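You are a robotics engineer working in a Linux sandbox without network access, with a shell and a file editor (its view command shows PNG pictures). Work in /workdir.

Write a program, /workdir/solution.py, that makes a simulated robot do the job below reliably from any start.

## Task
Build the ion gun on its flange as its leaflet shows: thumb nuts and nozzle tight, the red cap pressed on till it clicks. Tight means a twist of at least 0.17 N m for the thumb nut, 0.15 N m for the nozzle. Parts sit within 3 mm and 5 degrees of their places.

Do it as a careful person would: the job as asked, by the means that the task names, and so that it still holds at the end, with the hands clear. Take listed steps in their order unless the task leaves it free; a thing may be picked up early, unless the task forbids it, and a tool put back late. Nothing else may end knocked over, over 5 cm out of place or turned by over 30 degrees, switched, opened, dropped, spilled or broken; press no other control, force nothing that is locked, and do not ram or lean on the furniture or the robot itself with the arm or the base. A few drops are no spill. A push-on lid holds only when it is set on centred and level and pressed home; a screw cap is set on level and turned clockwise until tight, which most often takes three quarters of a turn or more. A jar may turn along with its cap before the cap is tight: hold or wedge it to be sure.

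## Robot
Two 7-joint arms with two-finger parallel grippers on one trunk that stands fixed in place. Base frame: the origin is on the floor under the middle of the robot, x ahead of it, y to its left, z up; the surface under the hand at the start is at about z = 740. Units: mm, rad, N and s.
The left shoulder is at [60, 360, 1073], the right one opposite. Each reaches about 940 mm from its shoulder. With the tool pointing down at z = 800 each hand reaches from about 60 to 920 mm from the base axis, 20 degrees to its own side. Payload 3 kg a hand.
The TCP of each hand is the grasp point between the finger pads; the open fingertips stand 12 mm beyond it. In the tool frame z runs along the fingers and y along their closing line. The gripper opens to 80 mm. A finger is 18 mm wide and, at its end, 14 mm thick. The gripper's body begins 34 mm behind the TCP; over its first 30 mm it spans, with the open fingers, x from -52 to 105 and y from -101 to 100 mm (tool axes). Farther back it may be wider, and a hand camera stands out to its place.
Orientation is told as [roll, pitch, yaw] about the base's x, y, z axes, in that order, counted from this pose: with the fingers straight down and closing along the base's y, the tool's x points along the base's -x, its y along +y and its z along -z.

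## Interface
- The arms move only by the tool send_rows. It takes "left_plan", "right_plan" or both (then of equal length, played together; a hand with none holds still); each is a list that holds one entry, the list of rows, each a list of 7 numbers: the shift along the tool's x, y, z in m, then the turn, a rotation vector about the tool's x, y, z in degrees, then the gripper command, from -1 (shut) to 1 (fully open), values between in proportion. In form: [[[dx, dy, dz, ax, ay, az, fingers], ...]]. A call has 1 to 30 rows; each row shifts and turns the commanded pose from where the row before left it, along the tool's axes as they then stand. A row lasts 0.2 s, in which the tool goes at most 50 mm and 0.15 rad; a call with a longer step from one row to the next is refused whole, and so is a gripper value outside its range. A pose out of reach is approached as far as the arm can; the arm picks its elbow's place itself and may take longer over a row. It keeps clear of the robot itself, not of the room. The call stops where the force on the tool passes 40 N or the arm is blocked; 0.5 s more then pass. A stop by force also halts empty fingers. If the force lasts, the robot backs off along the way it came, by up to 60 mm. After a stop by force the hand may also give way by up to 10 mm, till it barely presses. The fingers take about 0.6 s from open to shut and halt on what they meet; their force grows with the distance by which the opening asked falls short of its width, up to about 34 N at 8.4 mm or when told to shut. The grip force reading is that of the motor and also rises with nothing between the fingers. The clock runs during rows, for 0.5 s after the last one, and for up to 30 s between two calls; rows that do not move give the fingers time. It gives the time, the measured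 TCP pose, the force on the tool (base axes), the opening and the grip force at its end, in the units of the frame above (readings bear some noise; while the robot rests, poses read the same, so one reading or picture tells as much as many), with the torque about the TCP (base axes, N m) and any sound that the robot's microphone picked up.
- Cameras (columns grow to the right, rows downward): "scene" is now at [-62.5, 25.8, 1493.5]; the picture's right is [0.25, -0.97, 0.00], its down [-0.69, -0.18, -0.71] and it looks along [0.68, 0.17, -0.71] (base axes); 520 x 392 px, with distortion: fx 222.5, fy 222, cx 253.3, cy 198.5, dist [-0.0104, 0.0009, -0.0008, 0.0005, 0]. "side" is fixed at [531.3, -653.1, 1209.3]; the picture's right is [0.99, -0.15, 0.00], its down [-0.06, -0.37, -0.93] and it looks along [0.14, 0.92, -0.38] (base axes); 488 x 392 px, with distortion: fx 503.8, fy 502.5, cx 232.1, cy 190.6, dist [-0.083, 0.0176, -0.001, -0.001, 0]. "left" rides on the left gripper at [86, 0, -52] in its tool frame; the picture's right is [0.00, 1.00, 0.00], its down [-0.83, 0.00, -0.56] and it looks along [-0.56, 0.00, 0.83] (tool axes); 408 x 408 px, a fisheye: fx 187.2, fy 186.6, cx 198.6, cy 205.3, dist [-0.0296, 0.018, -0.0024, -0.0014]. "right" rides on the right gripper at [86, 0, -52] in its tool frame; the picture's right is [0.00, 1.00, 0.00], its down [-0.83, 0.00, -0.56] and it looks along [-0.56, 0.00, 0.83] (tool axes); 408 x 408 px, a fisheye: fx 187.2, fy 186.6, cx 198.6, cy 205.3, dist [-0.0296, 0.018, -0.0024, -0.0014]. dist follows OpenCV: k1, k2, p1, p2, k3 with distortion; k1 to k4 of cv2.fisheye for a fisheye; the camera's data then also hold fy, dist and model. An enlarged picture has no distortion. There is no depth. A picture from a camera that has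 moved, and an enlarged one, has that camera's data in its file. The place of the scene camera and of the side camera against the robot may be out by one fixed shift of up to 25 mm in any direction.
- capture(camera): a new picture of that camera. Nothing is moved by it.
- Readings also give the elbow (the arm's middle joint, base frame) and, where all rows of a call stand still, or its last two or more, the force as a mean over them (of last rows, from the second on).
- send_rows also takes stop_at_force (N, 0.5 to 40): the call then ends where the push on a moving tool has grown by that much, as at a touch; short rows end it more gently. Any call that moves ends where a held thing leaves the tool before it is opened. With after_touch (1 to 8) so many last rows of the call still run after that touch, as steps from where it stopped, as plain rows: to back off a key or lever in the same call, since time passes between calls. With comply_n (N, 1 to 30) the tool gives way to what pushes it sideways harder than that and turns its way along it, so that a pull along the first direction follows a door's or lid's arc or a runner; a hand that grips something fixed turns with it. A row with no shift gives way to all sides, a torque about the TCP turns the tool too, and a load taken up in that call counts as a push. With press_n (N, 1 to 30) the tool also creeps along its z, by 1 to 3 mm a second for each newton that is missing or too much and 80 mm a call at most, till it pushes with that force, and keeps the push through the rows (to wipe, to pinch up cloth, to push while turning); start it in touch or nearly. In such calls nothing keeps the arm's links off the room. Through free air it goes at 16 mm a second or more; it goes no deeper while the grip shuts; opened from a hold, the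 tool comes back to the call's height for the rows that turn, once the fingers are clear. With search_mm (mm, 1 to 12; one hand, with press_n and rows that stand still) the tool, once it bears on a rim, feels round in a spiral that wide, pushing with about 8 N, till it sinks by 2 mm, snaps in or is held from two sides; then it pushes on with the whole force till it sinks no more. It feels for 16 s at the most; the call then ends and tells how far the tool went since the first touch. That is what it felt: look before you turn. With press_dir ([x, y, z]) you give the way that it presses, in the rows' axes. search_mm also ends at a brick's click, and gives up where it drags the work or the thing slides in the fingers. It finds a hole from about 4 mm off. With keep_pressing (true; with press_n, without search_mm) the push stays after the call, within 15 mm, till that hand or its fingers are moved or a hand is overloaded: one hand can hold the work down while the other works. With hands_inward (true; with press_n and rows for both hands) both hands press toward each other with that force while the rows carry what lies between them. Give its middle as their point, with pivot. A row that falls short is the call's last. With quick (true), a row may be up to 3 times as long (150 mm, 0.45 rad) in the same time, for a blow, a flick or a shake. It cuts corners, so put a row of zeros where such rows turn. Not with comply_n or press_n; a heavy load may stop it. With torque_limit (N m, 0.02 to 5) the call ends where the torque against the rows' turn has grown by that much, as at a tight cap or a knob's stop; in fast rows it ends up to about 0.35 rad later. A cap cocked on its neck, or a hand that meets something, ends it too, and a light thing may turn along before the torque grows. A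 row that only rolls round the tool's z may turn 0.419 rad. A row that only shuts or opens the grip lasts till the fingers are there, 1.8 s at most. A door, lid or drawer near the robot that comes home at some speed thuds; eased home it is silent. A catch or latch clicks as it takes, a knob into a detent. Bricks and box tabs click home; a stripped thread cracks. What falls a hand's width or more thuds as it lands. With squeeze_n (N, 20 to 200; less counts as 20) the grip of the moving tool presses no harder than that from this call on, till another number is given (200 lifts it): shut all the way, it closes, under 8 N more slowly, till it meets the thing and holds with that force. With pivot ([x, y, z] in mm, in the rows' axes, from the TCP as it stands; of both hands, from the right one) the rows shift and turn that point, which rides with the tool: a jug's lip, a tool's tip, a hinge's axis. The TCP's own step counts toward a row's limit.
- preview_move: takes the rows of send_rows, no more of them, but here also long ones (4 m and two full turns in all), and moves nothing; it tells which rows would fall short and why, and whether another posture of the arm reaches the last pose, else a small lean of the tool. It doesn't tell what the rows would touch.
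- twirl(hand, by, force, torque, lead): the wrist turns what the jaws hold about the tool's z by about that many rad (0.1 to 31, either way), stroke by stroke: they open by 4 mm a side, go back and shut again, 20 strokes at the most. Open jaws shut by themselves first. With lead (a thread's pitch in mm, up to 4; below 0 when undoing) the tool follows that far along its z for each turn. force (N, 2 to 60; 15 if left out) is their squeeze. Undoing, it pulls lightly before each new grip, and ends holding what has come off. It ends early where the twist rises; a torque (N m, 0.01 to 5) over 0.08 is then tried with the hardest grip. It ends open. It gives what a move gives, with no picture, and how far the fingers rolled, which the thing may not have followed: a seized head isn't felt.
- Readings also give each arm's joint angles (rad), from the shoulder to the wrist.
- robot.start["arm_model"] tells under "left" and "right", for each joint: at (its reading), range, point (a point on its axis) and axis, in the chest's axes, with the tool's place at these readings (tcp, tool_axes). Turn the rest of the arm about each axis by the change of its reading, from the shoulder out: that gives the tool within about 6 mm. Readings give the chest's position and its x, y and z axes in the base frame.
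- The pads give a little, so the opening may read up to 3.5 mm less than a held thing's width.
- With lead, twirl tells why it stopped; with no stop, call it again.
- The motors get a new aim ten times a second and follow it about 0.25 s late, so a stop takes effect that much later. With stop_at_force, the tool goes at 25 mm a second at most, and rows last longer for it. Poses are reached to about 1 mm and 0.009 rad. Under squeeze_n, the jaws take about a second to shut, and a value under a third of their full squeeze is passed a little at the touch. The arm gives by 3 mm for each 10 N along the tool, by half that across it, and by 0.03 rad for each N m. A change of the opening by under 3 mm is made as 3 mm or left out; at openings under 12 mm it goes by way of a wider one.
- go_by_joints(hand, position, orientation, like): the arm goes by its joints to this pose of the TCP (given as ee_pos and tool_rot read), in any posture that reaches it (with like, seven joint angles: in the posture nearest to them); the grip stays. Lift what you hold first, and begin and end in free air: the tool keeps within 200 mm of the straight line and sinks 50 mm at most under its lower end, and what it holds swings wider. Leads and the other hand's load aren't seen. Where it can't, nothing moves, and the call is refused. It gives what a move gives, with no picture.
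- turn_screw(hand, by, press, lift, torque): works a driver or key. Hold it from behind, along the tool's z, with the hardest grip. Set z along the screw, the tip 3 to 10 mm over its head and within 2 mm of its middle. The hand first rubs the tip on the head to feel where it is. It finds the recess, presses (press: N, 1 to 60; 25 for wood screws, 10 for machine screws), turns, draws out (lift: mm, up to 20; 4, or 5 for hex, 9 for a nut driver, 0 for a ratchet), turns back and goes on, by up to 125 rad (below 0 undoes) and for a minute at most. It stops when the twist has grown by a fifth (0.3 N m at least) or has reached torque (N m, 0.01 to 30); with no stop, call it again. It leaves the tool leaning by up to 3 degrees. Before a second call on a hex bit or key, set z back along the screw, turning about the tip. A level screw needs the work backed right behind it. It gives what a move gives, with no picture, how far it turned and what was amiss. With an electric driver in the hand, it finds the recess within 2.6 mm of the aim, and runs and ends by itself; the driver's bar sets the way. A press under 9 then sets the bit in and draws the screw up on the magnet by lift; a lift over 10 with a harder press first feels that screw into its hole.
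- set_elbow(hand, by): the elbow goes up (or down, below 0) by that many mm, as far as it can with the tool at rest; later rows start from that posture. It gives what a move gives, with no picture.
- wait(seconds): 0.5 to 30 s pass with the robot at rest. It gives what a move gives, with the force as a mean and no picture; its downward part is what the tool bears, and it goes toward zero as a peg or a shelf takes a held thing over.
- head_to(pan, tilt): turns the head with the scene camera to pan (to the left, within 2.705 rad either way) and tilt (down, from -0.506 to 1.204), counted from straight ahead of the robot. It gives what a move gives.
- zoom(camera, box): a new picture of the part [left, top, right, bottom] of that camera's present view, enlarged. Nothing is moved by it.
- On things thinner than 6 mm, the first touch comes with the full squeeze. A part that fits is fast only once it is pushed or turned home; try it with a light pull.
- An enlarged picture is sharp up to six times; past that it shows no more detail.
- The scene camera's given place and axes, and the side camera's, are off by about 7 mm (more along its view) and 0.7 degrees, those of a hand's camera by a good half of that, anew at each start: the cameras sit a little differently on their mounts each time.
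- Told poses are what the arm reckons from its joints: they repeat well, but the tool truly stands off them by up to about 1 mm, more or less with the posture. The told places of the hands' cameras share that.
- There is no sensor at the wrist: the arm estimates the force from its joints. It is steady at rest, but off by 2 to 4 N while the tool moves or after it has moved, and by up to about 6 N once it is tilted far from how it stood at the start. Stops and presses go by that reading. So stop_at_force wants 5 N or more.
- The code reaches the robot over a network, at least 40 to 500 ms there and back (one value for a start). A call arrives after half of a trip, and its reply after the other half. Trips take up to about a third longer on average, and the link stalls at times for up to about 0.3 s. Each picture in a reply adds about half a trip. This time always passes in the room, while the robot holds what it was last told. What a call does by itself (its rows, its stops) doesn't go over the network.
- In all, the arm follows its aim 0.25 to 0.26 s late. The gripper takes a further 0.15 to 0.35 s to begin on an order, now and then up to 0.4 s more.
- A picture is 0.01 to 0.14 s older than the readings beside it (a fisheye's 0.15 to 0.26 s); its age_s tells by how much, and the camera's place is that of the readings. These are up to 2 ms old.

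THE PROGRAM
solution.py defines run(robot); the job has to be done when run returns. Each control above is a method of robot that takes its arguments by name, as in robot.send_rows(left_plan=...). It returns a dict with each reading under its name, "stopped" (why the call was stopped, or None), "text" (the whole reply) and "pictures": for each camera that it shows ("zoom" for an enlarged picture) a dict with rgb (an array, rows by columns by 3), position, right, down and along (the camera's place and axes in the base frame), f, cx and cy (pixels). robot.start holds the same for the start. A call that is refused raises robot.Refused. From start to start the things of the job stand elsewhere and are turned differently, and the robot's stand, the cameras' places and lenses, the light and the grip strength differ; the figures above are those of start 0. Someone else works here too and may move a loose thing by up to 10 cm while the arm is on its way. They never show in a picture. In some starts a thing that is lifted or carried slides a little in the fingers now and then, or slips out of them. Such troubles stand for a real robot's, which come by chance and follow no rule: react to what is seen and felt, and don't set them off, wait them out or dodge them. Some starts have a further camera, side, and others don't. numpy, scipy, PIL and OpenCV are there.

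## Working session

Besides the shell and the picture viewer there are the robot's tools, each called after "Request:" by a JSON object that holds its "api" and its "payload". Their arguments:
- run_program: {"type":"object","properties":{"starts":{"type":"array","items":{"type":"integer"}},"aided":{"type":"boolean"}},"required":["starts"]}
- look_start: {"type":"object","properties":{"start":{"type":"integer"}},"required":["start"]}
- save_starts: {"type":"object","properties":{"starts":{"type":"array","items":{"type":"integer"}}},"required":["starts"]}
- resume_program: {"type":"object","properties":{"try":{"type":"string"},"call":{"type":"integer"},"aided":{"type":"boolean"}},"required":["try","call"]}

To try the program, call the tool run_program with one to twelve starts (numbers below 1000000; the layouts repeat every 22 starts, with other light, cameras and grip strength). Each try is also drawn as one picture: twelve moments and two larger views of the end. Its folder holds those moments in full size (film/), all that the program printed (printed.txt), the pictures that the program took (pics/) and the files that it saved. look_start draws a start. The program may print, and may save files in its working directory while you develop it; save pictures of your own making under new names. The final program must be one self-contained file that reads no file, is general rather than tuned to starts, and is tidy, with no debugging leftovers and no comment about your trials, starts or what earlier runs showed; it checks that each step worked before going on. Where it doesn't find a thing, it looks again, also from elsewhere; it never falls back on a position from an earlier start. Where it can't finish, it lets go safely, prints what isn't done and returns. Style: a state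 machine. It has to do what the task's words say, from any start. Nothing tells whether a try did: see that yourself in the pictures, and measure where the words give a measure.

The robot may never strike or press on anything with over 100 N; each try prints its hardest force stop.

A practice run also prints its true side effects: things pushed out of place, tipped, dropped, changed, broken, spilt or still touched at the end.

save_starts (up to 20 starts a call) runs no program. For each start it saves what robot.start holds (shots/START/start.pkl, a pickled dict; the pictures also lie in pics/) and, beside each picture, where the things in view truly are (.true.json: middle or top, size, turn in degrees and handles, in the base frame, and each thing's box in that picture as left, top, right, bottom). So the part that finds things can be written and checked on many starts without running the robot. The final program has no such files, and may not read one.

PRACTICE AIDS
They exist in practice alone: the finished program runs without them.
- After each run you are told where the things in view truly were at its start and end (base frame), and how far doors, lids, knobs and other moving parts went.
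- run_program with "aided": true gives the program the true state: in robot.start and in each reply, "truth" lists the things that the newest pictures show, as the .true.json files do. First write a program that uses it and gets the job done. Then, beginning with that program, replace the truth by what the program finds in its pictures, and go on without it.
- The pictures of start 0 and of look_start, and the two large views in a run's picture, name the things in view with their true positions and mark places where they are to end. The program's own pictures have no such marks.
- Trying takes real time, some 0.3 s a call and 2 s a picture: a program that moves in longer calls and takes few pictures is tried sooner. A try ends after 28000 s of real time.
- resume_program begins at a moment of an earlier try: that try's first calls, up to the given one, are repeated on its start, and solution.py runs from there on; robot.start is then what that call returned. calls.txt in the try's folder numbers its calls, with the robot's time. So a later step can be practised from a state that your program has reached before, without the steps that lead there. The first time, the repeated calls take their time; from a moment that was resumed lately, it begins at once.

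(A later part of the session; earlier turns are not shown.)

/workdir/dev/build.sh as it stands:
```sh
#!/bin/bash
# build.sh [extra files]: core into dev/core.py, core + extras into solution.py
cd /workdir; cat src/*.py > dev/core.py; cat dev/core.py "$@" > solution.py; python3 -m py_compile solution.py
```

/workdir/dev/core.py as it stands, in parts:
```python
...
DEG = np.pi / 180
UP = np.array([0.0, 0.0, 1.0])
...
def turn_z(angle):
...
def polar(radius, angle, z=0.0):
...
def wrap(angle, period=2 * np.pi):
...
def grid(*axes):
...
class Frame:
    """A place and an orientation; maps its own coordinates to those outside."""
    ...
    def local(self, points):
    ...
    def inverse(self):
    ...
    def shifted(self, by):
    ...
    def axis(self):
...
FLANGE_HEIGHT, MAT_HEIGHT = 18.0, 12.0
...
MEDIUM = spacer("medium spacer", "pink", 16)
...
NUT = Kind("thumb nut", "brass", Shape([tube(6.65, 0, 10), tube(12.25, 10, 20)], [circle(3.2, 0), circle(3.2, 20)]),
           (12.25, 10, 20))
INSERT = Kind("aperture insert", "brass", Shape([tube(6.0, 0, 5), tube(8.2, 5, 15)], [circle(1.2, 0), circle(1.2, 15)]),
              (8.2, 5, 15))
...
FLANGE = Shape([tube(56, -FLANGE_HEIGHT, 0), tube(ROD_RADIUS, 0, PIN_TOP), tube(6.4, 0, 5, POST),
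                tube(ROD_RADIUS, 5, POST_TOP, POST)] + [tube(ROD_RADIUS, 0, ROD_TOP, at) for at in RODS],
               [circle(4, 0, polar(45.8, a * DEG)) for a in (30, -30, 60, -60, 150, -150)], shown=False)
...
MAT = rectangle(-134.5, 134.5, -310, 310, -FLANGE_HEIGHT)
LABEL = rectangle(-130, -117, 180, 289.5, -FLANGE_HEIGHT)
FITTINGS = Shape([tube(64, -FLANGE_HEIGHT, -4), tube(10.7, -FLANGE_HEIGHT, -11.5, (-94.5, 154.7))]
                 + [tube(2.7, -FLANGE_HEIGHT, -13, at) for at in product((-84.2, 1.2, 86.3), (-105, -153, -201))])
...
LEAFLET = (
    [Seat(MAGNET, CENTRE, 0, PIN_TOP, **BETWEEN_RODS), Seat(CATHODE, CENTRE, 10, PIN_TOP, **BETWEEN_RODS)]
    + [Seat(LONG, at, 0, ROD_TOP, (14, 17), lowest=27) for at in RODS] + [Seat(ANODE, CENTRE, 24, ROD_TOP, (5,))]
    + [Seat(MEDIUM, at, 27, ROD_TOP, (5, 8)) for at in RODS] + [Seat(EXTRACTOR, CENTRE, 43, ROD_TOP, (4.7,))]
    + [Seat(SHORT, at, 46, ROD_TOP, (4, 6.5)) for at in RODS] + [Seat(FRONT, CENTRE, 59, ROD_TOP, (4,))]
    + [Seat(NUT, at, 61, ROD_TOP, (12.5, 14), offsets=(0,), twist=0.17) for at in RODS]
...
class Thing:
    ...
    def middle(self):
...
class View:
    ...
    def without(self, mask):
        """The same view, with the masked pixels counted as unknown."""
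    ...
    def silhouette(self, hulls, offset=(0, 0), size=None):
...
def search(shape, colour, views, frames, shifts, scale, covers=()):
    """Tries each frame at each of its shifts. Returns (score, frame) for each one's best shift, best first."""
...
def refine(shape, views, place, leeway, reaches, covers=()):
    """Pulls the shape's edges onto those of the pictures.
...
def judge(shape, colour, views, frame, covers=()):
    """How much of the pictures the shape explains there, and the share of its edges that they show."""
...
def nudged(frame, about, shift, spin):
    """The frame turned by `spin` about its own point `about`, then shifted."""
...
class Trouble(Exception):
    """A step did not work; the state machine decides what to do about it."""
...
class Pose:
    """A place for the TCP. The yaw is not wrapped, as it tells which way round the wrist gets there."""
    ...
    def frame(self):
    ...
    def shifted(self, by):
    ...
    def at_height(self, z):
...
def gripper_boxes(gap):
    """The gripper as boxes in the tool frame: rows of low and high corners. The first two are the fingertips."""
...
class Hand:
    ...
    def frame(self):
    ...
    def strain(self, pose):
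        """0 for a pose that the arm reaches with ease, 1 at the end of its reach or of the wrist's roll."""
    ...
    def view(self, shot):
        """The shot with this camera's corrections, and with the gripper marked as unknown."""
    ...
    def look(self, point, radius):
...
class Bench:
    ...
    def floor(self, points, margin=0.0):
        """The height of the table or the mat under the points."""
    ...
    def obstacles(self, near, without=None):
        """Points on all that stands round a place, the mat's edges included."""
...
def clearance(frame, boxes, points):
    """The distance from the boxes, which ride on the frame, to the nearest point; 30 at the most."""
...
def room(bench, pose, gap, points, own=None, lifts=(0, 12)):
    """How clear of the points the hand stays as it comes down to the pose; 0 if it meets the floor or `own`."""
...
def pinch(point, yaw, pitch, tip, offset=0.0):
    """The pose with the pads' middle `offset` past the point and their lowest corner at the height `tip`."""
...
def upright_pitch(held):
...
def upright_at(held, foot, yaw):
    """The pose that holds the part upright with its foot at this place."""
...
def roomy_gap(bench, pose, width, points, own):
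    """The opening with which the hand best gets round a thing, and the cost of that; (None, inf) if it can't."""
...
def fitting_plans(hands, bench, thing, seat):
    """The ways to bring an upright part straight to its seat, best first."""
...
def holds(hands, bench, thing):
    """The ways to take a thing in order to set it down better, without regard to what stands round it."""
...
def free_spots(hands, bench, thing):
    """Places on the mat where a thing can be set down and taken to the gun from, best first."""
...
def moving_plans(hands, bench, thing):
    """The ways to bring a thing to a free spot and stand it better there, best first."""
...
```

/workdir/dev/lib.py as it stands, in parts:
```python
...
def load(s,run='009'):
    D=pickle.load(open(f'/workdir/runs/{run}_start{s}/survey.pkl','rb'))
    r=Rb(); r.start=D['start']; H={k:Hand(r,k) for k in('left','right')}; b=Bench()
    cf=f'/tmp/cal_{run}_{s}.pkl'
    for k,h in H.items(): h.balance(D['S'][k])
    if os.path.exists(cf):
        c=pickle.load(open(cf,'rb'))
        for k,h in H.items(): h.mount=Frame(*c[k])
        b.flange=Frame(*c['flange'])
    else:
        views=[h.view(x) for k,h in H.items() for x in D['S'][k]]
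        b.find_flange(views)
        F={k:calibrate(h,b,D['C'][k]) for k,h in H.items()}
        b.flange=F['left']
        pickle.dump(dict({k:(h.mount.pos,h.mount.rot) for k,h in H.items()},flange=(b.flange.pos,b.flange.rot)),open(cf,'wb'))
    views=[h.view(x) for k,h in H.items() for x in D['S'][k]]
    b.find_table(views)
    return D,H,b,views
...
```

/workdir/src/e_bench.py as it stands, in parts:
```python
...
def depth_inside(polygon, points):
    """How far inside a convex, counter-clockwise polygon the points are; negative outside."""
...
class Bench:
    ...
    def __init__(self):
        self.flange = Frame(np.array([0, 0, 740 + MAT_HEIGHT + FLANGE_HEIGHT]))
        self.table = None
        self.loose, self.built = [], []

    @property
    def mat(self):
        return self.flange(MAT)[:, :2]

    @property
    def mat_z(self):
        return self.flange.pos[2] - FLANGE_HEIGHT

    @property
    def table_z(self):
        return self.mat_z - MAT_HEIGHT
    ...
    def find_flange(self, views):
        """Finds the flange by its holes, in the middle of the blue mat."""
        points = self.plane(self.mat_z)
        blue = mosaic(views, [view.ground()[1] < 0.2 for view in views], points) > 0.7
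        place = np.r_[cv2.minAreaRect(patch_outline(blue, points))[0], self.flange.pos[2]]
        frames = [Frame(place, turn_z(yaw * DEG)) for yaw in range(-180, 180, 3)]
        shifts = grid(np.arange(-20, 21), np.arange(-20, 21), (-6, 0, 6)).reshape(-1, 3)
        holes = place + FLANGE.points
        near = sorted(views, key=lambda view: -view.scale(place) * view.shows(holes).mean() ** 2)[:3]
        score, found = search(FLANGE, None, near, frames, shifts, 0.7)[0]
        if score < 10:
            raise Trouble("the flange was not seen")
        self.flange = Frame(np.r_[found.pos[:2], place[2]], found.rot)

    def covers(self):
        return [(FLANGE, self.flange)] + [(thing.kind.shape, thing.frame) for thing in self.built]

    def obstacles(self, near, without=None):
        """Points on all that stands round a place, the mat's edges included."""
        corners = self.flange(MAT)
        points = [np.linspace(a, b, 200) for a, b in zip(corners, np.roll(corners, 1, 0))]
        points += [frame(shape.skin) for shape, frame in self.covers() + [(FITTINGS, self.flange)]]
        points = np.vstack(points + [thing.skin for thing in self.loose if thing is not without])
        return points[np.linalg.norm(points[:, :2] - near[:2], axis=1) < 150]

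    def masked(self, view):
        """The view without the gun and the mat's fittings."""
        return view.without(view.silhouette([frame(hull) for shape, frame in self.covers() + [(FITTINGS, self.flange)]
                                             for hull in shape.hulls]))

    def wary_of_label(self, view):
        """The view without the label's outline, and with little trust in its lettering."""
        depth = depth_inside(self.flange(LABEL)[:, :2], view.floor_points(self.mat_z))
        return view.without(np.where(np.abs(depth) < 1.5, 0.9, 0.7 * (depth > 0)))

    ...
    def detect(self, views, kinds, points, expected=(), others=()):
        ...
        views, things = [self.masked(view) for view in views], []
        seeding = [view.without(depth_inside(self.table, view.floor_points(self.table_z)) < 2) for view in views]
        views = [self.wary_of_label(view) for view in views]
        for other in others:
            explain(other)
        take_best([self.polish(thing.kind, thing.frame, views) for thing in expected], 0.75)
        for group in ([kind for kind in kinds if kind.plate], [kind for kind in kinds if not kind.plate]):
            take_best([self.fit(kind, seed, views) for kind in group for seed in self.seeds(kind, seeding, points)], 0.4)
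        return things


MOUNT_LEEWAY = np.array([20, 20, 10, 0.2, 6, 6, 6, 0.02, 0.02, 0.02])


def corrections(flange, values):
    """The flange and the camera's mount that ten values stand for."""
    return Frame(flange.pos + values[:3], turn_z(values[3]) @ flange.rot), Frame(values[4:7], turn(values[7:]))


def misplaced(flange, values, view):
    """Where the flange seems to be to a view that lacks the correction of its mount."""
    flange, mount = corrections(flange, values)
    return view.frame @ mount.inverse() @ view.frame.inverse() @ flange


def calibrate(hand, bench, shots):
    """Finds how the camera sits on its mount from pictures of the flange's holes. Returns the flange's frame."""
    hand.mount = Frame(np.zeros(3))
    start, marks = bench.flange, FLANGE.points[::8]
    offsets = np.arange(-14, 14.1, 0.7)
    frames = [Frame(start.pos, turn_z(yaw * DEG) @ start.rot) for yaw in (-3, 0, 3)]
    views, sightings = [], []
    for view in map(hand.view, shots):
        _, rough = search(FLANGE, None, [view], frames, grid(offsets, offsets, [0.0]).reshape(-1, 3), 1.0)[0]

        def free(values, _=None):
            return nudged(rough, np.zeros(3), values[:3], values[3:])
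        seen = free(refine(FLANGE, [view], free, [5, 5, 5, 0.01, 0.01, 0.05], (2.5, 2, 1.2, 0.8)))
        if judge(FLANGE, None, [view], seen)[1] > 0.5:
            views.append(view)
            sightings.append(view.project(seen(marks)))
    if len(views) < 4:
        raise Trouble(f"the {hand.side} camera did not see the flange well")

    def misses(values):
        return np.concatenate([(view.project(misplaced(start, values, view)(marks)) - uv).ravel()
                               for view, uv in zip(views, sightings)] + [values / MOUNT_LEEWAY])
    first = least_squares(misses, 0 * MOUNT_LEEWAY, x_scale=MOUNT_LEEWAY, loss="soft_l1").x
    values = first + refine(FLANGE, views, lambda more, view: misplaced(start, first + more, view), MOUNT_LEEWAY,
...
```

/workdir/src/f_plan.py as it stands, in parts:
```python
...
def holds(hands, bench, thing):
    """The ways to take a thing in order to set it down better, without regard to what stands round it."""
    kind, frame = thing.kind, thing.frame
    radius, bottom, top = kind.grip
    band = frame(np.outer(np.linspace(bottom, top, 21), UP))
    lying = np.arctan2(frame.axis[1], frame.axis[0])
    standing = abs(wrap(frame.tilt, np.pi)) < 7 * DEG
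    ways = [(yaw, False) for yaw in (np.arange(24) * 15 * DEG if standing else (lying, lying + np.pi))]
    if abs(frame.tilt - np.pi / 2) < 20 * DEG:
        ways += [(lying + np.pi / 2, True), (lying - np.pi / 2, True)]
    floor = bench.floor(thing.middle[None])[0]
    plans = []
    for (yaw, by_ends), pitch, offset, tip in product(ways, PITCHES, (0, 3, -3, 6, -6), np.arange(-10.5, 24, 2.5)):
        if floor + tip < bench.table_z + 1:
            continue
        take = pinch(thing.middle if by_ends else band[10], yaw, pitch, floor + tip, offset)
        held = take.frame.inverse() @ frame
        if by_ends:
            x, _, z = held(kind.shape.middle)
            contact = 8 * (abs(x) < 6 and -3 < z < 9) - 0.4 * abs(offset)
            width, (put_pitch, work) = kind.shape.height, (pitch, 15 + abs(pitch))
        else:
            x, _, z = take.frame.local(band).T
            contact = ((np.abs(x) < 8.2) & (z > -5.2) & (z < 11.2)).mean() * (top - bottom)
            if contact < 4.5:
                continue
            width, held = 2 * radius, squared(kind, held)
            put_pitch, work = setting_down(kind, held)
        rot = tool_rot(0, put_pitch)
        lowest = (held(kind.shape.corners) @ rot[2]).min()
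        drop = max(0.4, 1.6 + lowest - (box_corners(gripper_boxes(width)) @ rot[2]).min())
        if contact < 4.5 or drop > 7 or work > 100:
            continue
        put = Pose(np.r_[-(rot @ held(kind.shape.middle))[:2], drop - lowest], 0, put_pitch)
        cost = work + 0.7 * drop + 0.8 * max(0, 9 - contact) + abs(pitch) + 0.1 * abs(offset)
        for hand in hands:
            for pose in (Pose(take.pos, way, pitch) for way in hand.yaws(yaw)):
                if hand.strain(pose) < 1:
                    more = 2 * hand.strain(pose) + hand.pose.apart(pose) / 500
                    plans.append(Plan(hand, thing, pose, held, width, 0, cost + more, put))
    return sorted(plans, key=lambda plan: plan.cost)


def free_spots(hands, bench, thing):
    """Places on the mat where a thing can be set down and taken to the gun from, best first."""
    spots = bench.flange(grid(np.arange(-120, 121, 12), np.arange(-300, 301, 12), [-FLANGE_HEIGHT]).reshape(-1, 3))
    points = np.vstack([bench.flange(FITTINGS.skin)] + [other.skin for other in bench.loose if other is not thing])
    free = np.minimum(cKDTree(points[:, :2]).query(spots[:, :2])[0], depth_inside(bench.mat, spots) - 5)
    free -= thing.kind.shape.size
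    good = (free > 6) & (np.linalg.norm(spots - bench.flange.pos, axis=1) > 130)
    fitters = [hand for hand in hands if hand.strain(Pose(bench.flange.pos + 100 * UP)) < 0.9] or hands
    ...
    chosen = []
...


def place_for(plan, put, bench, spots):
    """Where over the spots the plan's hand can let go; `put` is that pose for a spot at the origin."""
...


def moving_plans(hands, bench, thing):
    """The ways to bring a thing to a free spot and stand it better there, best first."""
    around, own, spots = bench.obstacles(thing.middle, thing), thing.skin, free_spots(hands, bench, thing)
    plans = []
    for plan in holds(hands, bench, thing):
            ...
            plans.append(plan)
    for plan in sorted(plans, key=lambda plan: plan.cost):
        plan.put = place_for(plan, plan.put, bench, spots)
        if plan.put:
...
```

```bash
cd /workdir/dev && cat > t_dbg.py <<'EOF'
from lib import *
s=1
D,H,b,views=load(s); hands=list(H.values())
b.loose=[Thing(KN[n],Frame(p,R),sc,m) for n,p,R,sc,m in pickle.load(open(f'/tmp/things{s}.pkl','rb'))]
for t in b.loose:
    if t.kind in (NUT,INSERT) or (t.kind is MEDIUM):
        print(t.kind.name,t.frame.pos,t.frame.tilt/DEG,b.flange.local(t.middle),'floor',b.floor(t.middle[None]),[round(h.strain(Pose(t.middle)),2) for h in hands],[round(h.strain(Pose(t.middle,0,-.55)),2) for h in hands],[round(h.strain(Pose(t.middle,0,.55)),2) for h in hands])
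        hs=holds(hands,b,t); print('  holds',len(hs))
        around=b.obstacles(t.middle,t)
        ok=[(p,roomy_gap(b,p.take,p.width,around,t.skin)) for p in hs[:200]]
        print('  roomy',sum(g[0] is not None for p,g in ok), 'spots',len(free_spots(hands,b,t)))
        for p,g in ok[:3]: print('    ',p.take.pos,p.take.yaw/DEG,p.take.pitch/DEG,p.cost,g,room(b,p.take,p.width+9,around),clearance(p.take.frame,gripper_boxes(p.width+9),t.skin))
EOF
OMP_NUM_THREADS=1 python3 t_dbg.py
```

```text
thumb nut [ 708.56 -206.25  739.62] 3.535695105552665e-05 [ -22.6  -323.85  -20.22] floor [739.84] [np.float64(1.92), 0] [np.float64(1.18), 0] [np.float64(3.06), np.float64(0.95)]
  holds 3046
  roomy 14 spots 12
     [ 708.56 -206.25  761.34] 0.0 0.0 1.0247169029551193 (None, inf) 0.0 4.512534141540527
     [ 708.56 -206.25  758.84] 0.0 0.0 1.0289333520375052 (None, inf) 0.0 4.512534141540527
     [ 708.56 -206.25  756.34] 0.0 0.0 1.0331593920870354 (None, inf) 0.0 4.512534141540527
thumb nut [ 788.16 -229.74  739.33] 2.4148365394514843e-05 [  54.34 -354.95  -20.51] floor [739.84] [np.float64(2.86), np.float64(0.43)] [np.float64(2.08), 0] [np.float64(4.03), np.float64(1.87)]
  holds 2321
  roomy 194 spots 12
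     [ 787.64 -229.74  760.22] 0.0 -10.0 1.5374123647099076 (33.5, 0.44288381432243407) 13.547571182250977 4.5123467445373535
     [ 787.64 -229.74  757.72] 0.0 -10.0 1.5536253957521862 (33.5, 0.4837699673288629) 12.402588844299316 4.5123467445373535
     [ 787.66 -229.87  760.22] 15.000000000000009 -10.0 1.5559379681449161 (33.5, 0.46287770614112017) 12.962387084960938 4.5000433921813965
thumb nut [851.29 -85.71 751.44] 4.4330506061120774e-05 [ 131.14 -217.71   -8.4 ] floor [751.84] [np.float64(2.49), np.float64(1.61)] [np.float64(1.6), np.float64(0.68)] [np.float64(3.79), np.float64(3.01)]
  holds 677
  roomy 183 spots 12
     [849.71 -86.13 773.81] 15.000000000000009 -33.0 3.635390655611556 (33.5, 0.8476907994690291) 7.078052520751953 4.504313945770264
     [849.71 -86.13 771.31] 15.000000000000009 -33.0 3.654731519015165 (33.5, 1.2985667677277843) 4.620478630065918 4.504313945770264
     [849.87 -86.52 773.81] 29.99999999999999 -33.0 3.6894697809327757 (33.5, 1.4394343714347781) 4.168303966522217 4.506493091583252
aperture insert [667.12 446.93 757.12] 171.61688234951632 [  0.56 330.13 -20.14] floor [739.84] [0, np.float64(3.77)] [0, np.float64(3.16)] [np.float64(0.33), np.float64(4.7)]
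  holds 84
  roomy 0 spots 12
     [670.21 446.82 756.81] -182.0341701078511 -33.0 20.952874537717282 (None, inf) 0.0 4.506847858428955
     [673.21 446.72 756.81] -182.0341701078511 -33.0 21.084555770175278 (None, inf) 0.0 4.506847858428955
     [672.7  446.74 756.34] -182.0341701078511 -22.0 22.136648997076502 (None, inf) 0.0 4.506847858428955
medium spacer [549.55 186.01 739.59] 4.353408482428142e-06 [-142.83   81.98  -22.25] floor [739.84] [0, np.float64(0.35)] [0, np.float64(0.4)] [0, np.float64(1.37)]
  holds 3963
  roomy 4 spots 12
     [549.55 186.01 756.34] 0.0 0.0 0.8921301316844505 (None, inf) 0.0 4.526198387145996
     [549.55 186.01 753.84] 0.0 0.0 0.8970344454996713 (None, inf) 0.0 4.526198387145996
     [549.55 186.01 756.34] 15.000000000000009 0.0 0.9444900023984188 (None, inf) 0.0 4.500462055206299
medium spacer [621.19  35.52 751.73] 2.701218925731102e-05 [-86.12 -74.75 -10.11] floor [751.84] [0, 0] [np.float64(0.05), np.float64(0.15)] [np.float64(0.57), np.float64(0.98)]
  holds 7567
  roomy 140 spots 12
     [621.19  35.52 768.34] 0.0 0.0 1.012712187893632 (22.3, 2.874676216851208) 2.087191581726074 4.522405624389648
     [621.19  35.52 765.84] 0.0 0.0 1.016651452458475 (22.3, 3.541041956701785) 1.6944165229797363 4.522405624389648
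     [621.19  35.52 768.34] -14.999999999999982 0.0 1.0650720039380006 (22.3, 3.8577580131318903) 1.5553075075149536 4.502191066741943
medium spacer [867.77 -40.93 739.35] 3.5531757462958136e-05 [ 151.89 -174.74  -22.49] floor [739.84] [np.float64(2.43), np.float64(2.02)] [np.float64(1.54), np.float64(1.11)] [np.float64(3.76), np.float64(3.4)]
  holds 59
  roomy 0 spots 12
     [866.19 -41.35 759.31] 15.000000000000009 -33.0 5.056637202007131 (None, inf) 0.0 4.500646114349365
     [866.36 -41.74 759.31] 29.99999999999999 -33.0 5.092449013275255 (None, inf) 0.0 4.513216495513916
     [863.34 -42.11 756.79] 194.99999999999997 32.0 5.366255846405558 (None, inf) -7.242852210998535 4.500645637512207
```

```bash
cd /workdir/dev && cat > t_dbg.py <<'EOF'
from lib import *
s=1
D,H,b,views=load(s); hands=list(H.values())
b.loose=[Thing(KN[n],Frame(p,R),sc,m) for n,p,R,sc,m in pickle.load(open(f'/tmp/things{s}.pkl','rb'))]
for seat in LEAFLET[:14]: b.built.append(Thing(seat.kind,b.flange@Frame(np.r_[seat.at,seat.home])))
seat=LEAFLET[14]
t=[t for t in b.loose if t.kind is NUT][1]
P=fitting_plans(hands,b,t,seat); print(len(P))
gun=b.obstacles(b.flange.pos,t)
for tip in seat.tips:
  grip = pinch(np.zeros(3), 0, 0, tip, 0).frame.inverse()
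  print(grip, upright_pitch(grip))
  for yaw in (0,30,60,90):
    put=upright_at(grip,b.flange(np.r_[seat.at,61]),yaw*DEG); print(put, room(b,put,29.5,gun,lifts=range(0,90,10)), [h.strain(put) for h in hands], [h.strain(put.at_height(b.travel_z)) for h in hands])
p=next(moving_plans(hands,b,t),None); print(p)
EOF
OMP_NUM_THREADS=1 python3 t_dbg.py
```

```text
0
Frame(pos=array([ 0. ,  0. , 24.5]), rot=array([[-1.,  0.,  0.],
       [ 0.,  1.,  0.],
       [ 0.,  0., -1.]])) 0.0
Pose(pos=array([736.78, 121.88, 855.34]), yaw=0.0, pitch=0.0) 12.416914939880371 [np.float64(0.020027285096595904), np.float64(1.4378341158726484)] [np.float64(0.04242780785103406), np.float64(1.4568227552663344)]
Pose(pos=array([736.78, 121.88, 855.34]), yaw=0.5235987755982988, pitch=0.0) 12.416914939880371 [np.float64(0.1117321944912204), np.float64(1.4378341158726484)] [np.float64(0.1117321944912204), np.float64(1.4568227552663344)]
Pose(pos=array([736.78, 121.88, 855.34]), yaw=1.0471975511965976, pitch=0.0) 3.9684641361236572 [np.float64(0.6353309700895193), np.float64(1.4378341158726484)] [np.float64(0.6353309700895193), np.float64(1.4568227552663344)]
Pose(pos=array([736.78, 121.88, 855.34]), yaw=1.5707963267948966, pitch=0.0) 2.5 [np.float64(1.1589297456878185), np.float64(1.4378341158726484)] [np.float64(1.1589297456878185), np.float64(1.4568227552663344)]
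Frame(pos=array([ 0.,  0., 26.]), rot=array([[-1.,  0.,  0.],
       [ 0.,  1.,  0.],
       [ 0.,  0., -1.]])) 0.0
Pose(pos=array([736.78, 121.88, 856.84]), yaw=0.0, pitch=0.0) 12.920130729675293 [np.float64(0.01972916160426763), np.float64(1.4375815028890897)] [np.float64(0.04242780785103406), np.float64(1.4568227552663344)]
Pose(pos=array([736.78, 121.88, 856.84]), yaw=0.5235987755982988, pitch=0.0) 12.920130729675293 [np.float64(0.1117321944912204), np.float64(1.4375815028890897)] [np.float64(0.1117321944912204), np.float64(1.4568227552663344)]
Pose(pos=array([736.78, 121.88, 856.84]), yaw=1.0471975511965976, pitch=0.0) 5.049624443054199 [np.float64(0.6353309700895193), np.float64(1.4375815028890897)] [np.float64(0.6353309700895193), np.float64(1.4568227552663344)]
Pose(pos=array([736.78, 121.88, 856.84]), yaw=1.5707963267948966, pitch=0.0) 4.0 [np.float64(1.1589297456878185), np.float64(1.4375815028890897)] [np.float64(1.1589297456878185), np.float64(1.4568227552663344)]
Plan(hand=<core.Hand object at 0x7f986bdcfed0>, thing=Thing(kind=Kind(name='thumb nut', colour='brass', shape=<core.Shape object at 0x7f986b90c350>, grip=(12.25, 10, 20), either_way=False, plate=False), frame=Frame(pos=array([ 788.16, -229.74,  739.33]), rot=array([[ 1.  , -0.01,  0.  ],
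       [ 0.01,  1.  ,  0.  ],
       [-0.  , -0.  ,  1.  ]])), score=np.float64(152.67854375954875), match=np.float64(0.8591849767010606), inspected=False), take=Pose(pos=array([ 787.64, -229.74,  760.22]), yaw=np.float64(0.0), pitch=np.float64(-0.17453292519943295)), held=Frame(pos=array([ 3.11, -0.  , 20.67]), rot=array([[-0.98,  0.01, -0.17],
       [ 0.01,  1.  ,  0.  ],
       [ 0.17, -0.  , -0.98]])), width=24.5, gap=33.5, cost=np.float64(1.9802961790323417), put=Pose(pos=array([676.17, -16.86, 773.13]), yaw=np.float64(0.5235987755982988), pitch=np.float64(-0.1745332887992137)), seat=None)
```

```bash
cd /workdir && python3 - <<'EOF'
import re
def sub(path,a,b,n=1):
    s=open(path).read(); assert a in s,(path,a); s=s.replace(a,b) if n==0 else s.replace(a,b,n); open(path,'w').write(s)
E='src/e_bench.py'
sub(E,'''        self.flange = Frame(np.array([0, 0, 740 + MAT_HEIGHT + FLANGE_HEIGHT]))
        self.table = None
        self.loose, self.built = [], []

    @property
    def mat(self):
        return self.flange(MAT)[:, :2]

    @property
    def mat_z(self):
        return self.flange.pos[2] - FLANGE_HEIGHT
''','''        self.flange = Frame(np.array([0, 0, 740 + MAT_HEIGHT + FLANGE_HEIGHT]))
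        self.kit = self.flange      # where the flange stood at first, which tells where the mat lies
        self.table = None           # its outline
        self.loose = []             # things
        self.built = []             # the seats that are filled

    @property
    def mat(self):
        return self.kit(MAT)[:, :2]

    @property
    def mat_z(self):
        return self.kit.pos[2] - FLANGE_HEIGHT
''')
sub(E,'''        self.flange = Frame(np.r_[found.pos[:2], place[2]], found.rot)

    def covers(self):
        return [(FLANGE, self.flange)] + [(thing.kind.shape, thing.frame) for thing in self.built]
''','''        self.flange = self.kit = Frame(np.r_[found.pos[:2], place[2]], found.rot)

    def seated(self, seat, height=None):
        """A part's frame at its seat, or over it at this height."""
        return self.flange @ Frame(np.r_[seat.at, seat.home if height is None else height])

    def covers(self):
        return [(FLANGE, self.flange)] + [(seat.kind.shape, self.seated(seat)) for seat in self.built]

    def fixtures(self):
        return self.covers() + [(FITTINGS, self.kit)]
''')
sub(E,'corners = self.flange(MAT)','corners = self.kit(MAT)')
sub(E,'for shape, frame in self.covers() + [(FITTINGS, self.flange)]]','for shape, frame in self.fixtures()]')
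sub(E,'''        return view.without(view.silhouette([frame(hull) for shape, frame in self.covers() + [(FITTINGS, self.flange)]
                                             for hull in shape.hulls]))''','''        return view.without(view.silhouette([frame(hull) for shape, frame in self.fixtures() for hull in shape.hulls]))''')
sub(E,'self.flange(LABEL)','self.kit(LABEL)')
sub(E,'''        return things


MOUNT_LEEWAY''','''        return things

    def confirm(self, thing, view):
        """The small level shift that brings a thing to where the view shows it; None if it isn't there."""
        shape, views = thing.kind.shape, [self.wary_of_label(self.masked(view))]
        covers = [(other.kind.shape, other.frame) for other in self.loose
                  if other is not thing and np.linalg.norm(other.middle - thing.middle) < 100]

        def place(values, _=None):
            return thing.frame.shifted(np.r_[values, 0])
        shift = refine(shape, views, place, [2, 2], (2, 1.2, 0.8, 0.6), covers)
        match = judge(shape, thing.kind.colour, views, place(shift), covers)[1]
        return np.r_[shift, 0] if match > 0.55 * thing.match and np.linalg.norm(shift) < 3 else None

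    def sight_flange(self, view, covers=()):
        """Follows the flange, which can shift and turn a little between its blocks."""
        covers = self.covers()[1:] + list(covers)

        def settled(start):
            def place(values, _=None):
                return nudged(start, np.zeros(3), np.r_[values[:2], 0], values[2] * UP)
            found = place(refine(FLANGE, [view], place, [1.5, 1.5, 0.02], (1.8, 1.2, 0.8, 0.6), covers))
            return judge(FLANGE, None, [view], found, covers)[1], found

        match, found = settled(self.flange)
        if match < 0.6:
            frames = [self.flange @ Frame(np.zeros(3), turn_z(yaw * DEG)) for yaw in np.arange(-28, 28.1, 1.4)]
            shifts = grid(*[np.arange(-4, 4.1, 0.5)] * 2, [0]).reshape(-1, 3)
            match, found = settled(search(FLANGE, None, [view], frames, shifts, 1.5, covers)[0][1])
        if match > 0.45:
            self.flange = found
        return match > 0.45

    def rise(self, seat, view):
        """How far over its seat the view shows the part; None if it doesn't show it."""
        shape, colour, covers = seat.kind.shape, seat.kind.colour, self.covers()
        shifts = np.outer(np.arange(-2, seat.entry - seat.home + 3, 0.4), UP)
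        start = search(shape, colour, [view], [self.seated(seat)], shifts, 2.0, covers)[0][1]

        def place(values, _=None):
            return nudged(start, np.zeros(3), values[:3], values[3] * UP)
        found = place(refine(shape, [view], place, [0.3, 0.3, 2, 0.01], (1.2, 0.8, 0.6), covers))
        match = judge(shape, colour, [view], found, covers)[1]
        return self.flange.local(found.pos)[2] - seat.home if match > 0.4 else None


def measure_held(hand, kind, held):
    """Looks at the part in the fingers, which should lie at `held`. Returns its frame in the tool's."""
    shape, tool = kind.shape, hand.frame
    views = [hand.look(tool(held(shape.middle)), shape.size + 9)]

    def settled(start, leeway):
        def place(values, _=None):
            return tool @ nudged(start, shape.middle, values[:3], values[3] * start.axis + (0, values[4], 0))
        found = place(refine(shape, views, place, leeway, (1.5, 1.0, 0.6, 0.4)))
        return *judge(shape, kind.colour, views, found), tool.inverse() @ found

    score, match, found = settled(held, [0.7, 0.2, 0.4, 0.05, 0.02])
    swung = [tool @ nudged(held, shape.middle, np.zeros(3), (0, angle * DEG, 0)) for angle in range(-24, 25, 6)]
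    shifts = grid(np.arange(-5, 5.1, 0.5), [0], np.arange(-3, 9.1, 0.5)).reshape(-1, 3) @ tool.rot.T
    slid = search(shape, kind.colour, views, swung, shifts, np.clip(40 / shape.size, 1.2, 4))[0][1]
    other = settled(tool.inverse() @ slid, [3, 0.2, 3, 0.1, 0.1])
    if other[0] > 1.1 * score:
        score, match, found = other
    if match < 0.4:
        raise Trouble(f"the {kind.name} is not seen in the fingers")
    return found


MOUNT_LEEWAY''')
F='src/f_plan.py'
sub(F,'''    standing = abs(wrap(frame.tilt, np.pi)) < 7 * DEG
    ways = [(yaw, False) for yaw in (np.arange(24) * 15 * DEG if standing else (lying, lying + np.pi))]
''','''    yaws = np.r_[lying, lying + np.pi, bench.kit.heading + np.arange(24) * 15 * DEG]
    ways = [(yaw, False) for yaw in yaws if abs(frame.axis @ polar(1, yaw + np.pi / 2)) < 0.14]
''')
sub(F,'''        cost = work + 0.7 * drop + 0.8 * max(0, 9 - contact) + abs(pitch) + 0.1 * abs(offset)
''','''        cost = work + 0.7 * drop + 0.8 * max(0, 9 - contact) + abs(pitch) + 0.1 * abs(offset) + 20 * askew
''')
sub(F,'''        if by_ends:
            x, _, z = held(kind.shape.middle)
''','''        askew = 0 if by_ends else abs(held.axis[1])
        if by_ends:
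            x, _, z = held(kind.shape.middle)
''')
s=open(F).read(); a=s.index('def free_spots'); b=s.index('def place_for')
s=s[:a]+'''def free_spots(hands, bench, thing, mover):
    """Places on the mat where the mover can set a thing down for a hand to take it to the gun, best first."""
    spots = bench.kit(grid(np.arange(-120, 121, 12), np.arange(-300, 301, 12), [-FLANGE_HEIGHT]).reshape(-1, 3))
    points = np.vstack([bench.kit(FITTINGS.skin)] + [other.skin for other in bench.loose if other is not thing])
    free = np.minimum(cKDTree(points[:, :2]).query(spots[:, :2])[0], depth_inside(bench.mat, spots) - 5)
    free -= thing.kind.shape.size
    good = (free > 6) & (np.linalg.norm(spots - bench.flange.pos, axis=1) > 130)
    fitters = [hand for hand in hands if hand.strain(Pose(bench.flange.pos + 100 * UP)) < 0.9] or hands
    costs = []
    for spot, clear in zip(spots[good], free[good]):
        pose = Pose(spot + 20 * UP)
        strain = max(mover.strain(pose), min(hand.strain(pose) for hand in fitters))
        costs.append(150 / clear + 6 * strain ** 2 + spot[0] / 100 + np.linalg.norm(spot - thing.middle) / 300)
    chosen = []
    for spot in spots[good][np.argsort(costs)]:
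        if len(chosen) < 12 and all(np.linalg.norm(spot - other) > 35 for other in chosen):
            chosen.append(spot)
    return chosen


'''+s[b:]
open(F,'w').write(s)
sub(F,'''    around, own, spots = bench.obstacles(thing.middle, thing), thing.skin, free_spots(hands, bench, thing)
    plans = []''','''    around, own, plans = bench.obstacles(thing.middle, thing), thing.skin, []''')
sub(F,'''    for plan in sorted(plans, key=lambda plan: plan.cost):
        plan.put = place_for(plan, plan.put, bench, spots)''','''    spots = {hand: free_spots(hands, bench, thing, hand) for hand in {plan.hand for plan in plans}}
    for plan in sorted(plans, key=lambda plan: plan.cost):
        plan.put = place_for(plan, plan.put, bench, spots[plan.hand])''')
sub('dev/t_plan.py','b.built.append(Thing(seat.kind,b.flange@Frame(np.r_[seat.at,seat.home])))','b.built.append(seat)')
sub('dev/lib.py',"b.flange=Frame(*c['flange'])","b.flange=b.kit=Frame(*c['flange'])")
sub('dev/lib.py',"b.flange=F['left']","b.flange=b.kit=F['left']")
EOF
dev/build.sh && cd dev && (OMP_NUM_THREADS=1 timeout 560 python3 t_plan.py 1 2 6 7 8 > /tmp/pa.txt 2>&1 & OMP_NUM_THREADS=1 timeout 560 python3 t_plan.py 10 12 15 17 18 19 > /tmp/pb.txt 2>&1; wait; cat /tmp/pa.txt /tmp/pb.txt | cut -c1-230)
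```

```text
start 1 [699.66 118.27 769.84]
  long spacer    [  90. -188.] t0 mv r p-22>-22 r0 d0.4 c3 t0[ -36. -132.] | FIT l y-45>-39 p0 c3.7
  anode plate    [-143.  255.] t13 mv l p0>13 r0 d0.4 c5 t0[-48. 228.] | FIT l y16>6 p0 c2.2
  medium spacer  [ 152. -175.] t0 STUCK
  medium spacer  [-143.   82.] t0 mv l p0>0 r0 d0.4 c3 t0[-48. 228.] | FIT l y-75>-84 p0 c2.4
  short spacer   [  21. -394.] t0 mv r p0>0 r0 d0.4 c1 t0[ -36. -132.] | FIT l y-45>-39 p0 c3.3
  thumb nut      [  54. -355.] t0 mv r p-10>-10 r0 d0.4 c2 t0[ -36. -132.] | FIT l y-45>-24 p0 c2.3
  thumb nut      [ -23. -324.] t0 mv r p0>-0 r0 d0.4 c2 t0[ -36. -132.] | FIT l y-45>-39 p0 c2.1
  thumb nut      [ 131. -218.] t0 mv r p-22>-22 r0 d0.4 c4 t0[ -36. -132.] | FIT l y-45>-84 p0 c2.3
  aperture insert[  1. 330.] t172 mv l p48>-33 r12 d4.1 c28 t90[-12. 216.] | mv l p48>-33 r9 d2.5 c9 t0[-12. 216.] | FIT l y0>6 p0 c4.7
  nozzle         [ -96. -122.] t90 mv r p0>-0 r0 d0.4 c13 t90[ -36. -132.] | mv r p0>0 r0 d0.4 c14 t90[ -36. -132.] | mv r p0>0 r0 d0.4 c14 t90[ -36. -132.] | mv r p0>0 r0 d0.4 c14 t90[ -36. -132.] | mv r p0>0 r0 d0.4 c14 t90[ -36
 time 74
start 2 [698.74  34.4  771.28]
  long spacer    [ 173. -156.] t0 mv r p-22>-22 r0 d0.4 c4 t0[ -48. -252.] | FIT r y0>-0 p0 c2.9
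  medium spacer  [-146. -177.] t90 mv r p48>-33 r-9 d1.2 c9 t0[ -60. -252.] | FIT r y30>30 p0 c2.2
  thumb nut      [  56. -360.] t180 mv r p48>-33 r9 d2.8 c22 t90[ -60. -252.] | mv r p48>-33 r9 d0.7 c5 t0[ -60. -252.] | FIT r y0>-0 p0 c3.0
  thumb nut      [ 160. -273.] t0 mv r p-22>-22 r0 d0.4 c3 t0[ -60. -252.] | FIT r y-15>-30 p0 c2.4
  aperture insert[-120.  299.] t180 mv l p-33>48 r9 d4.0 c24 t90[-48. 228.] | mv l p-33>48 r9 d2.5 c6 t0[-48. 228.] | FIT l y0>-0 p0 c4.8
  nozzle         [-155.  -71.] t86 mv l Ep0>0 r-4 d0.4 c18 t90[ 12. 192.] | mv l p-33>48 r9 d0.4 c5 t0[ 12. 192.] | FIT l y0>-0 p0 c3.3
 time 42
start 6 [710.81  10.99 771.04]
  medium spacer  [-144. -266.] t0 mv r p0>-0 r0 d0.4 c2 t0[ -84. -252.] | FIT r y0>-5 p0 c3.7
  medium spacer  [-142.  -10.] t0 mv l p0>0 r0 d0.4 c3 t0[-48. 228.] | FIT l y-30>-35 p0 c2.1
  short spacer   [  13. -335.] t90 mv r p48>-33 r9 d5.6 c12 t0[ -84. -252.] | FIT r y0>10 p0 c2.5
  thumb nut      [ 161. -335.] t180 mv r p48>-33 r9 d2.8 c23 t90[ -24. -252.] | mv l p-33>48 r9 d0.4 c7 t0[ 24. 168.] | FIT l y-30>-35 p0 c1.5
  thumb nut      [ -48. -190.] t15 mv r p-10>5 r0 d0.4 c1 t0[ -60. -252.] | FIT r y15>25 p0 c1.4
  aperture insert[-62. 336.] t160 mv l p-10>48 r13 d0.4 c27 t90[-48. 228.] | mv l p-33>48 r9 d2.5 c6 t0[-48. 228.] | FIT l y0>-5 p0 c5.4
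  nozzle         [-94. -89.] t90 mv r p0>-0 r0 d0.4 c14 t90[ -60. -252.] | mv r p48>-33 r9 d0.4 c5 t0[ -60. -252.] | FIT r y0>-5 p0 c4.0
 time 52
start 7 [691.82 109.28 771.2 ]
  ring magnet    [-139.  -60.] t42 mv l p48>6 r0 d0.4 c7 t0[-48. 120.] | FIT l y-15>-58 p-8 c3.9
  cathode        [-35. 223.] t17 mv l p0>17 r0 d1.1 c3 t0[-48. 228.] | FIT l y-60>-58 p-8 c3.8
  long spacer    [-153. -129.] t90 mv l p48>-33 r9 d0.4 c8 t0[-48. 228.] | FIT l y0>2 p0 c2.8
  anode plate    [-132.  301.] t12 mv l p-10>2 r0 d0.4 c4 t0[-48. 228.] | FIT l y4>2 p0 c2.0
  medium spacer  [ 169. -185.] t2 mv r p32>30 r0 d0.4 c5 t0[ -72. -252.] | FIT r y30>32 p0 c3.3
  short spacer   [ 148. -328.] t2 mv r p-10>-8 r0 d0.4 c6 t0[ -72. -252.] | FIT l y-30>-28 p0 c4.1
  nozzle         [-151.  107.] t90 mv l Ep0>0 r-0 d0.4 c18 t90[ 12. 192.] | mv l p48>-33 r9 d0.4 c5 t0[ 12. 192.] | FIT l y0>2 p0 c3.2
 time 52
start 8 [708.72  50.63 770.29]
  long spacer    [  91. -147.] t0 mv r p-22>-22 r0 d0.4 c2 t0[ -60. -252.] | mv r p0>-0 r0 d0.4 c1 t0[ -60. -252.] | mv r p0>-0 r0 d0.4 c1 t0[ -60. -252.] | mv r p0>-0 r0 d0.4 c1 t0[ -60. -252.] | mv r p0>0 r0 d0.4 c1 t0[ -60. -25
  medium spacer  [-148.  153.] t90 mv l p48>-33 r-9 d1.2 c9 t0[-36. 228.] | FIT l y-30>-35 p0 c2.3
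  medium spacer  [ 147. -170.] t20 mv r p-22>-2 r0 d0.4 c5 t0[ -60. -252.] | FIT r y15>25 p0 c2.7
  short spacer   [ 142. -346.] t0 mv r p0>0 r0 d0.4 c3 t0[ -60. -252.] | mv r p0>-0 r0 d0.4 c1 t0[ -60. -252.] | mv r p0>0 r0 d0.4 c1 t0[ -60. -252.] | mv r p0>-0 r0 d0.4 c1 t0[ -60. -252.] | mv r p0>-0 r0 d0.4 c1 t0[ -60. -252.] 
  front plate    [ 62. 125.] t3 mv l p0>3 r0 d0.4 c5 t0[ 24. 168.] | FIT l y1>-5 p0 c2.1
  thumb nut      [ 158. -270.] t0 mv r p-22>-22 r0 d0.4 c4 t0[ -60. -252.] | mv r p0>-0 r0 d0.4 c1 t0[ -60. -252.] | mv r p0>0 r0 d0.4 c1 t0[ -60. -252.] | mv r p0>-0 r0 d0.4 c1 t0[ -60. -252.] | mv r p0>0 r0 d0.4 c1 t0[ -60. -252
  thumb nut      [ 143. -221.] t0 mv r p-22>-22 r0 d0.4 c4 t0[ -60. -252.] | FIT r y-15>-35 p0 c3.0
  thumb nut      [-152. -310.] t90 mv r p-33>48 r9 d0.4 c5 t0[ -60. -252.] | FIT r y15>25 p0 c1.9
  aperture insert[-153.   43.] t23 mv l p15>-8 r0 d0.4 c3 t0[ 12. 192.] | FIT l y0>-5 p0 c5.1
  nozzle         [-152.  -42.] t90 mv l Ep0>0 r-0 d0.4 c18 t90[ 24. 168.] | mv l p-33>48 r9 d0.4 c5 t0[ 24. 168.] | FIT l y15>10 p0 c3.5
  red cap        [-117.  245.] t8 mv l p0>8 r0 d0.4 c2 t0[-48. 228.] | FIT l y0>-5 p-30 c3.8
 time 75
start 10 [698.55 -30.6  770.16]
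  aperture insert[-173.  196.] t180 mv l p48>-33 r9 d6.9 c24 t90[-48. 228.] | mv l p48>-33 r9 d2.5 c8 t0[-48. 228.] | FIT l y0>-6 p0 c5.7
  nozzle         [-168. -274.] t100 mv r p-10>-0 r0 d0.4 c16 t90[ -60. -252.] | mv r p-33>48 r9 d0.4 c5 t0[ -60. -252.] | FIT r y0>-6 p0 c3.4
  red cap        [-47.  89.] t180 mv l p-33>48 r9 d0.4 c20 t90[ 12. 192.] | mv l p48>-33 r9 d1.9 c11 t0[ 12. 192.] | FIT l y-15>-6 p-30 c3.4
 time 38
start 12 [735.24  89.1  771.68]
  ring magnet    [-144.   54.] t9 mv l p-10>-1 r0 d0.4 c6 t0[-60. 228.] | FIT l y-60>-66 p-8 c4.0
  cathode        [-21. 294.] t32 mv l p0>32 r0 d0.5 c7 t0[-60. 240.] | FIT l y-60>-66 p-8 c4.1
  long spacer    [ 161. -174.] t0 mv r p32>32 r0 d0.4 c5 t0[ -48. -132.] | FIT l y15>9 p0 c3.8
  anode plate    [-114.  313.] t18 mv l p-10>8 r0 d0.4 c4 t0[-60. 240.] | FIT l y16>-6 p0 c2.7
  medium spacer  [  72. -187.] t0 mv r p-10>-10 r0 d0.4 c3 t0[ -48. -132.] | FIT l y15>9 p0 c4.2
  thumb nut      [ 119. -320.] t0 mv r p0>0 r0 d0.4 c4 t0[ -48. -132.] | FIT l y-60>-66 p0 c2.2
  nozzle         [-133.  184.] t90 mv l p48>-33 r9 d0.4 c5 t0[ 12. 180.] | FIT l y0>-6 p0 c3.8
  red cap        [  9. 287.] t180 mv l p-33>48 r9 d2.5 c20 t90[ -0. 204.] | mv l p0>0 r0 d0.4 c14 t90[ -0. 204.] | mv l p0>0 r0 d0.4 c14 t90[ -0. 204.] | mv l p0>0 r0 d0.4 c14 t90[ -0. 204.] | mv l p0>0 r0 d0.4 c14 t90[ -0. 204.] 
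 time 32
start 15 [703.99 123.8  770.88]
  ring magnet    [-142.  289.] t35 mv l p0>35 r0 d0.5 c5 t0[-36. 240.] | FIT l y-45>-54 p-8 c3.7
  cathode        [ -86. -116.] t14 mv r p0>12 r0 d0.4 c8 t0[ -48. -132.] | FIT l y-45>-54 p-8 c4.3
  long spacer    [-161.  -10.] t90 mv l p48>-33 r9 d0.4 c7 t0[-36. 240.] | FIT l y0>6 p0 c2.9
  long spacer    [ 151. -150.] t12 mv r p48>36 r0 d0.4 c8 t0[ -48. -132.] | FIT l y-45>-39 p0 c3.3
  medium spacer  [ 122. -184.] t0 mv r p-22>-22 r0 d0.4 c5 t0[ -48. -132.] | FIT l y15>21 p0 c2.9
  short spacer   [ -43. -383.] t0 mv r p0>0 r0 d0.4 c1 t0[ -48. -132.] | FIT l y-45>-39 p0 c3.2
  short spacer   [ 123. -374.] t0 mv r p-22>-22 r0 d0.4 c4 t0[ -48. -132.] | FIT l y-45>-39 p0 c3.0
  thumb nut      [-108. -344.] t0 mv r p0>0 r0 d0.4 c1 t0[ -48. -132.] | FIT l y-45>-24 p0 c2.0
  thumb nut      [ -81. -238.] t14 mv r p0>14 r0 d0.4 c3 t0[ -48. -132.] | FIT l y-60>-54 p0 c1.8
  nozzle         [-107.   90.] t90 mv l p32>32 r0 d0.4 c15 t90[ 12. 192.] | mv l p-33>48 r9 d0.4 c5 t0[ 12. 192.] | FIT l y0>6 p0 c3.1
  red cap        [-142. -105.] t0 mv l p0>0 r0 d0.4 c3 t0[ 12. 192.] | FIT l y0>6 p-30 c3.3
 time 85
start 17 [728.08  14.76 770.08]
  ring magnet    [-140.  243.] t41 mv l p0>41 r0 d0.5 c6 t0[-48. 120.] | FIT l y-45>-66 p-8 c4.4
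  long spacer    [ 165. -190.] t0 mv r p-22>-22 r0 d0.4 c4 t0[  48. -252.] | FIT r y0>-6 p0 c3.5
  short spacer   [ 169. -312.] t0 mv r p-22>-22 r0 d0.4 c4 t0[  48. -252.] | FIT r y-15>-21 p0 c3.9
  thumb nut      [ 173. -244.] t0 mv r p-22>-22 r0 d0.4 c4 t0[  24. -252.] | mv r p0>0 r0 d0.4 c1 t0[  24. -252.] | mv r p0>0 r0 d0.4 c1 t0[  24. -252.] | mv r p0>0 r0 d0.4 c1 t0[  24. -252.] | mv r p0>0 r0 d0.4 c1 t0[  24. -252.]
  nozzle         [-165. -160.] t90 mv l Ep0>0 r-0 d0.4 c18 t90[ 12. 192.] | mv l p-33>48 r9 d0.4 c6 t0[ 12. 192.] | FIT l y0>-6 p0 c4.4
 time 52
start 18 [730.2   82.43 771.28]
  cathode        [-146. -141.] t90 mv l p0>0 r0 d0.4 c14 t90[-24. 132.] | mv l p0>0 r0 d0.4 c13 t90[-24. 132.] | mv l p0>0 r0 d0.4 c13 t90[-24. 132.] | mv l p0>0 r0 d0.4 c13 t90[-24. 132.] | mv l p0>0 r0 d0.4 c13 t90[-24. 132.] | 
  long spacer    [ 129. -150.] t0 mv r p-22>-22 r0 d0.4 c4 t0[ -48. -132.] | FIT l y15>9 p0 c3.5
  medium spacer  [  86. -153.] t0 mv r p-22>-22 r0 d0.4 c3 t0[ -48. -132.] | FIT l y15>9 p0 c4.0
  short spacer   [   4. -181.] t0 mv r p0>-0 r0 d0.4 c2 t0[ -48. -132.] | FIT l y15>9 p0 c4.3
  short spacer   [  39. -327.] t0 mv r p0>-0 r0 d0.4 c2 t0[ -48. -132.] | FIT l y15>-21 p0 c3.3
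  short spacer   [ 135. -218.] t3 mv r p-22>-19 r0 d0.4 c7 t0[ -48. -132.] | FIT l y15>9 p0 c3.2
  thumb nut      [ 104. -347.] t0 mv r p-10>-10 r0 d0.4 c2 t0[ -48. -132.] | FIT l y15>9 p0 c3.1
  thumb nut      [  29. -225.] t0 mv r p0>0 r0 d0.4 c1 t0[ -48. -132.] | FIT l y-60>-66 p0 c2.1
  aperture insert[-152.  108.] t0 STUCK
  nozzle         [-150.  142.] t169 mv l p-33>46 r0 d0.4 c15 t90[ 12. 144.] | mv l p0>0 r0 d0.4 c13 t90[ 12. 144.] | mv l p0>0 r0 d0.4 c13 t90[ 12. 144.] | mv l p0>0 r0 d0.4 c13 t90[ 12. 144.] | mv l p0>0 r0 d0.4 c13 t90[ 12. 144.
  red cap        [-59. 200.] t180 mv l p-33>48 r9 d2.4 c19 t90[-48. 228.] | mv l p-33>48 r9 d1.9 c8 t0[-48. 228.] | FIT l y0>-6 p-30 c3.8
 time 65
start 19 [706.71 126.8  770.16]
  cathode        [-154. -161.] t180 mv r p48>-33 r9 d6.4 c24 t90[ -48. -132.] | mv l p0>0 r0 d0.4 c14 t90[-48. 120.] | mv l p0>0 r0 d0.4 c13 t90[-48. 120.] | mv l p0>0 r0 d0.4 c13 t90[-48. 120.] | mv l p0>0 r0 d0.4 c13 t90[-48. 12
  long spacer    [  85. -105.] t0 mv l p-10>-10 r0 d0.4 c3 t0[-48. 120.] | FIT l y-15>-14 p0 c3.2
  medium spacer  [ 128. -156.] t0 mv r p-22>-22 r0 d0.4 c5 t0[ -36. -132.] | FIT l y-75>-89 p0 c2.8
  short spacer   [ -34. -394.] t0 mv r p0>0 r0 d0.4 c1 t0[ -36. -132.] | FIT l y-45>-44 p0 c3.2
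  short spacer   [ -22. -317.] t0 mv r p0>0 r0 d0.4 c3 t0[ -36. -132.] | FIT l y-60>-74 p0 c3.1
  thumb nut      [  24. -353.] t0 mv r p0>0 r0 d0.4 c2 t0[ -84. -252.] | FIT l y-30>-29 p0 c2.7
  thumb nut      [ 147. -198.] t0 mv r p32>32 r0 d0.4 c6 t0[ -84. -252.] | FIT l y-90>-89 p0 c2.9
  aperture insert[-105.  217.] t180 mv l p-33>48 r9 d4.0 c22 t90[-12. 132.] | mv l p0>0 r0 d0.4 c14 t90[-12. 132.] | mv l p0>0 r0 d0.4 c14 t90[-12. 132.] | mv l p0>0 r0 d0.4 c14 t90[-12. 132.] | mv l p0>0 r0 d0.4 c14 t90[-12. 132.
  nozzle         [ -9. 219.] t90 mv l p-33>48 r9 d0.4 c6 t0[ -0. 204.] | FIT l y0>1 p0 c3.3
 time 64
```

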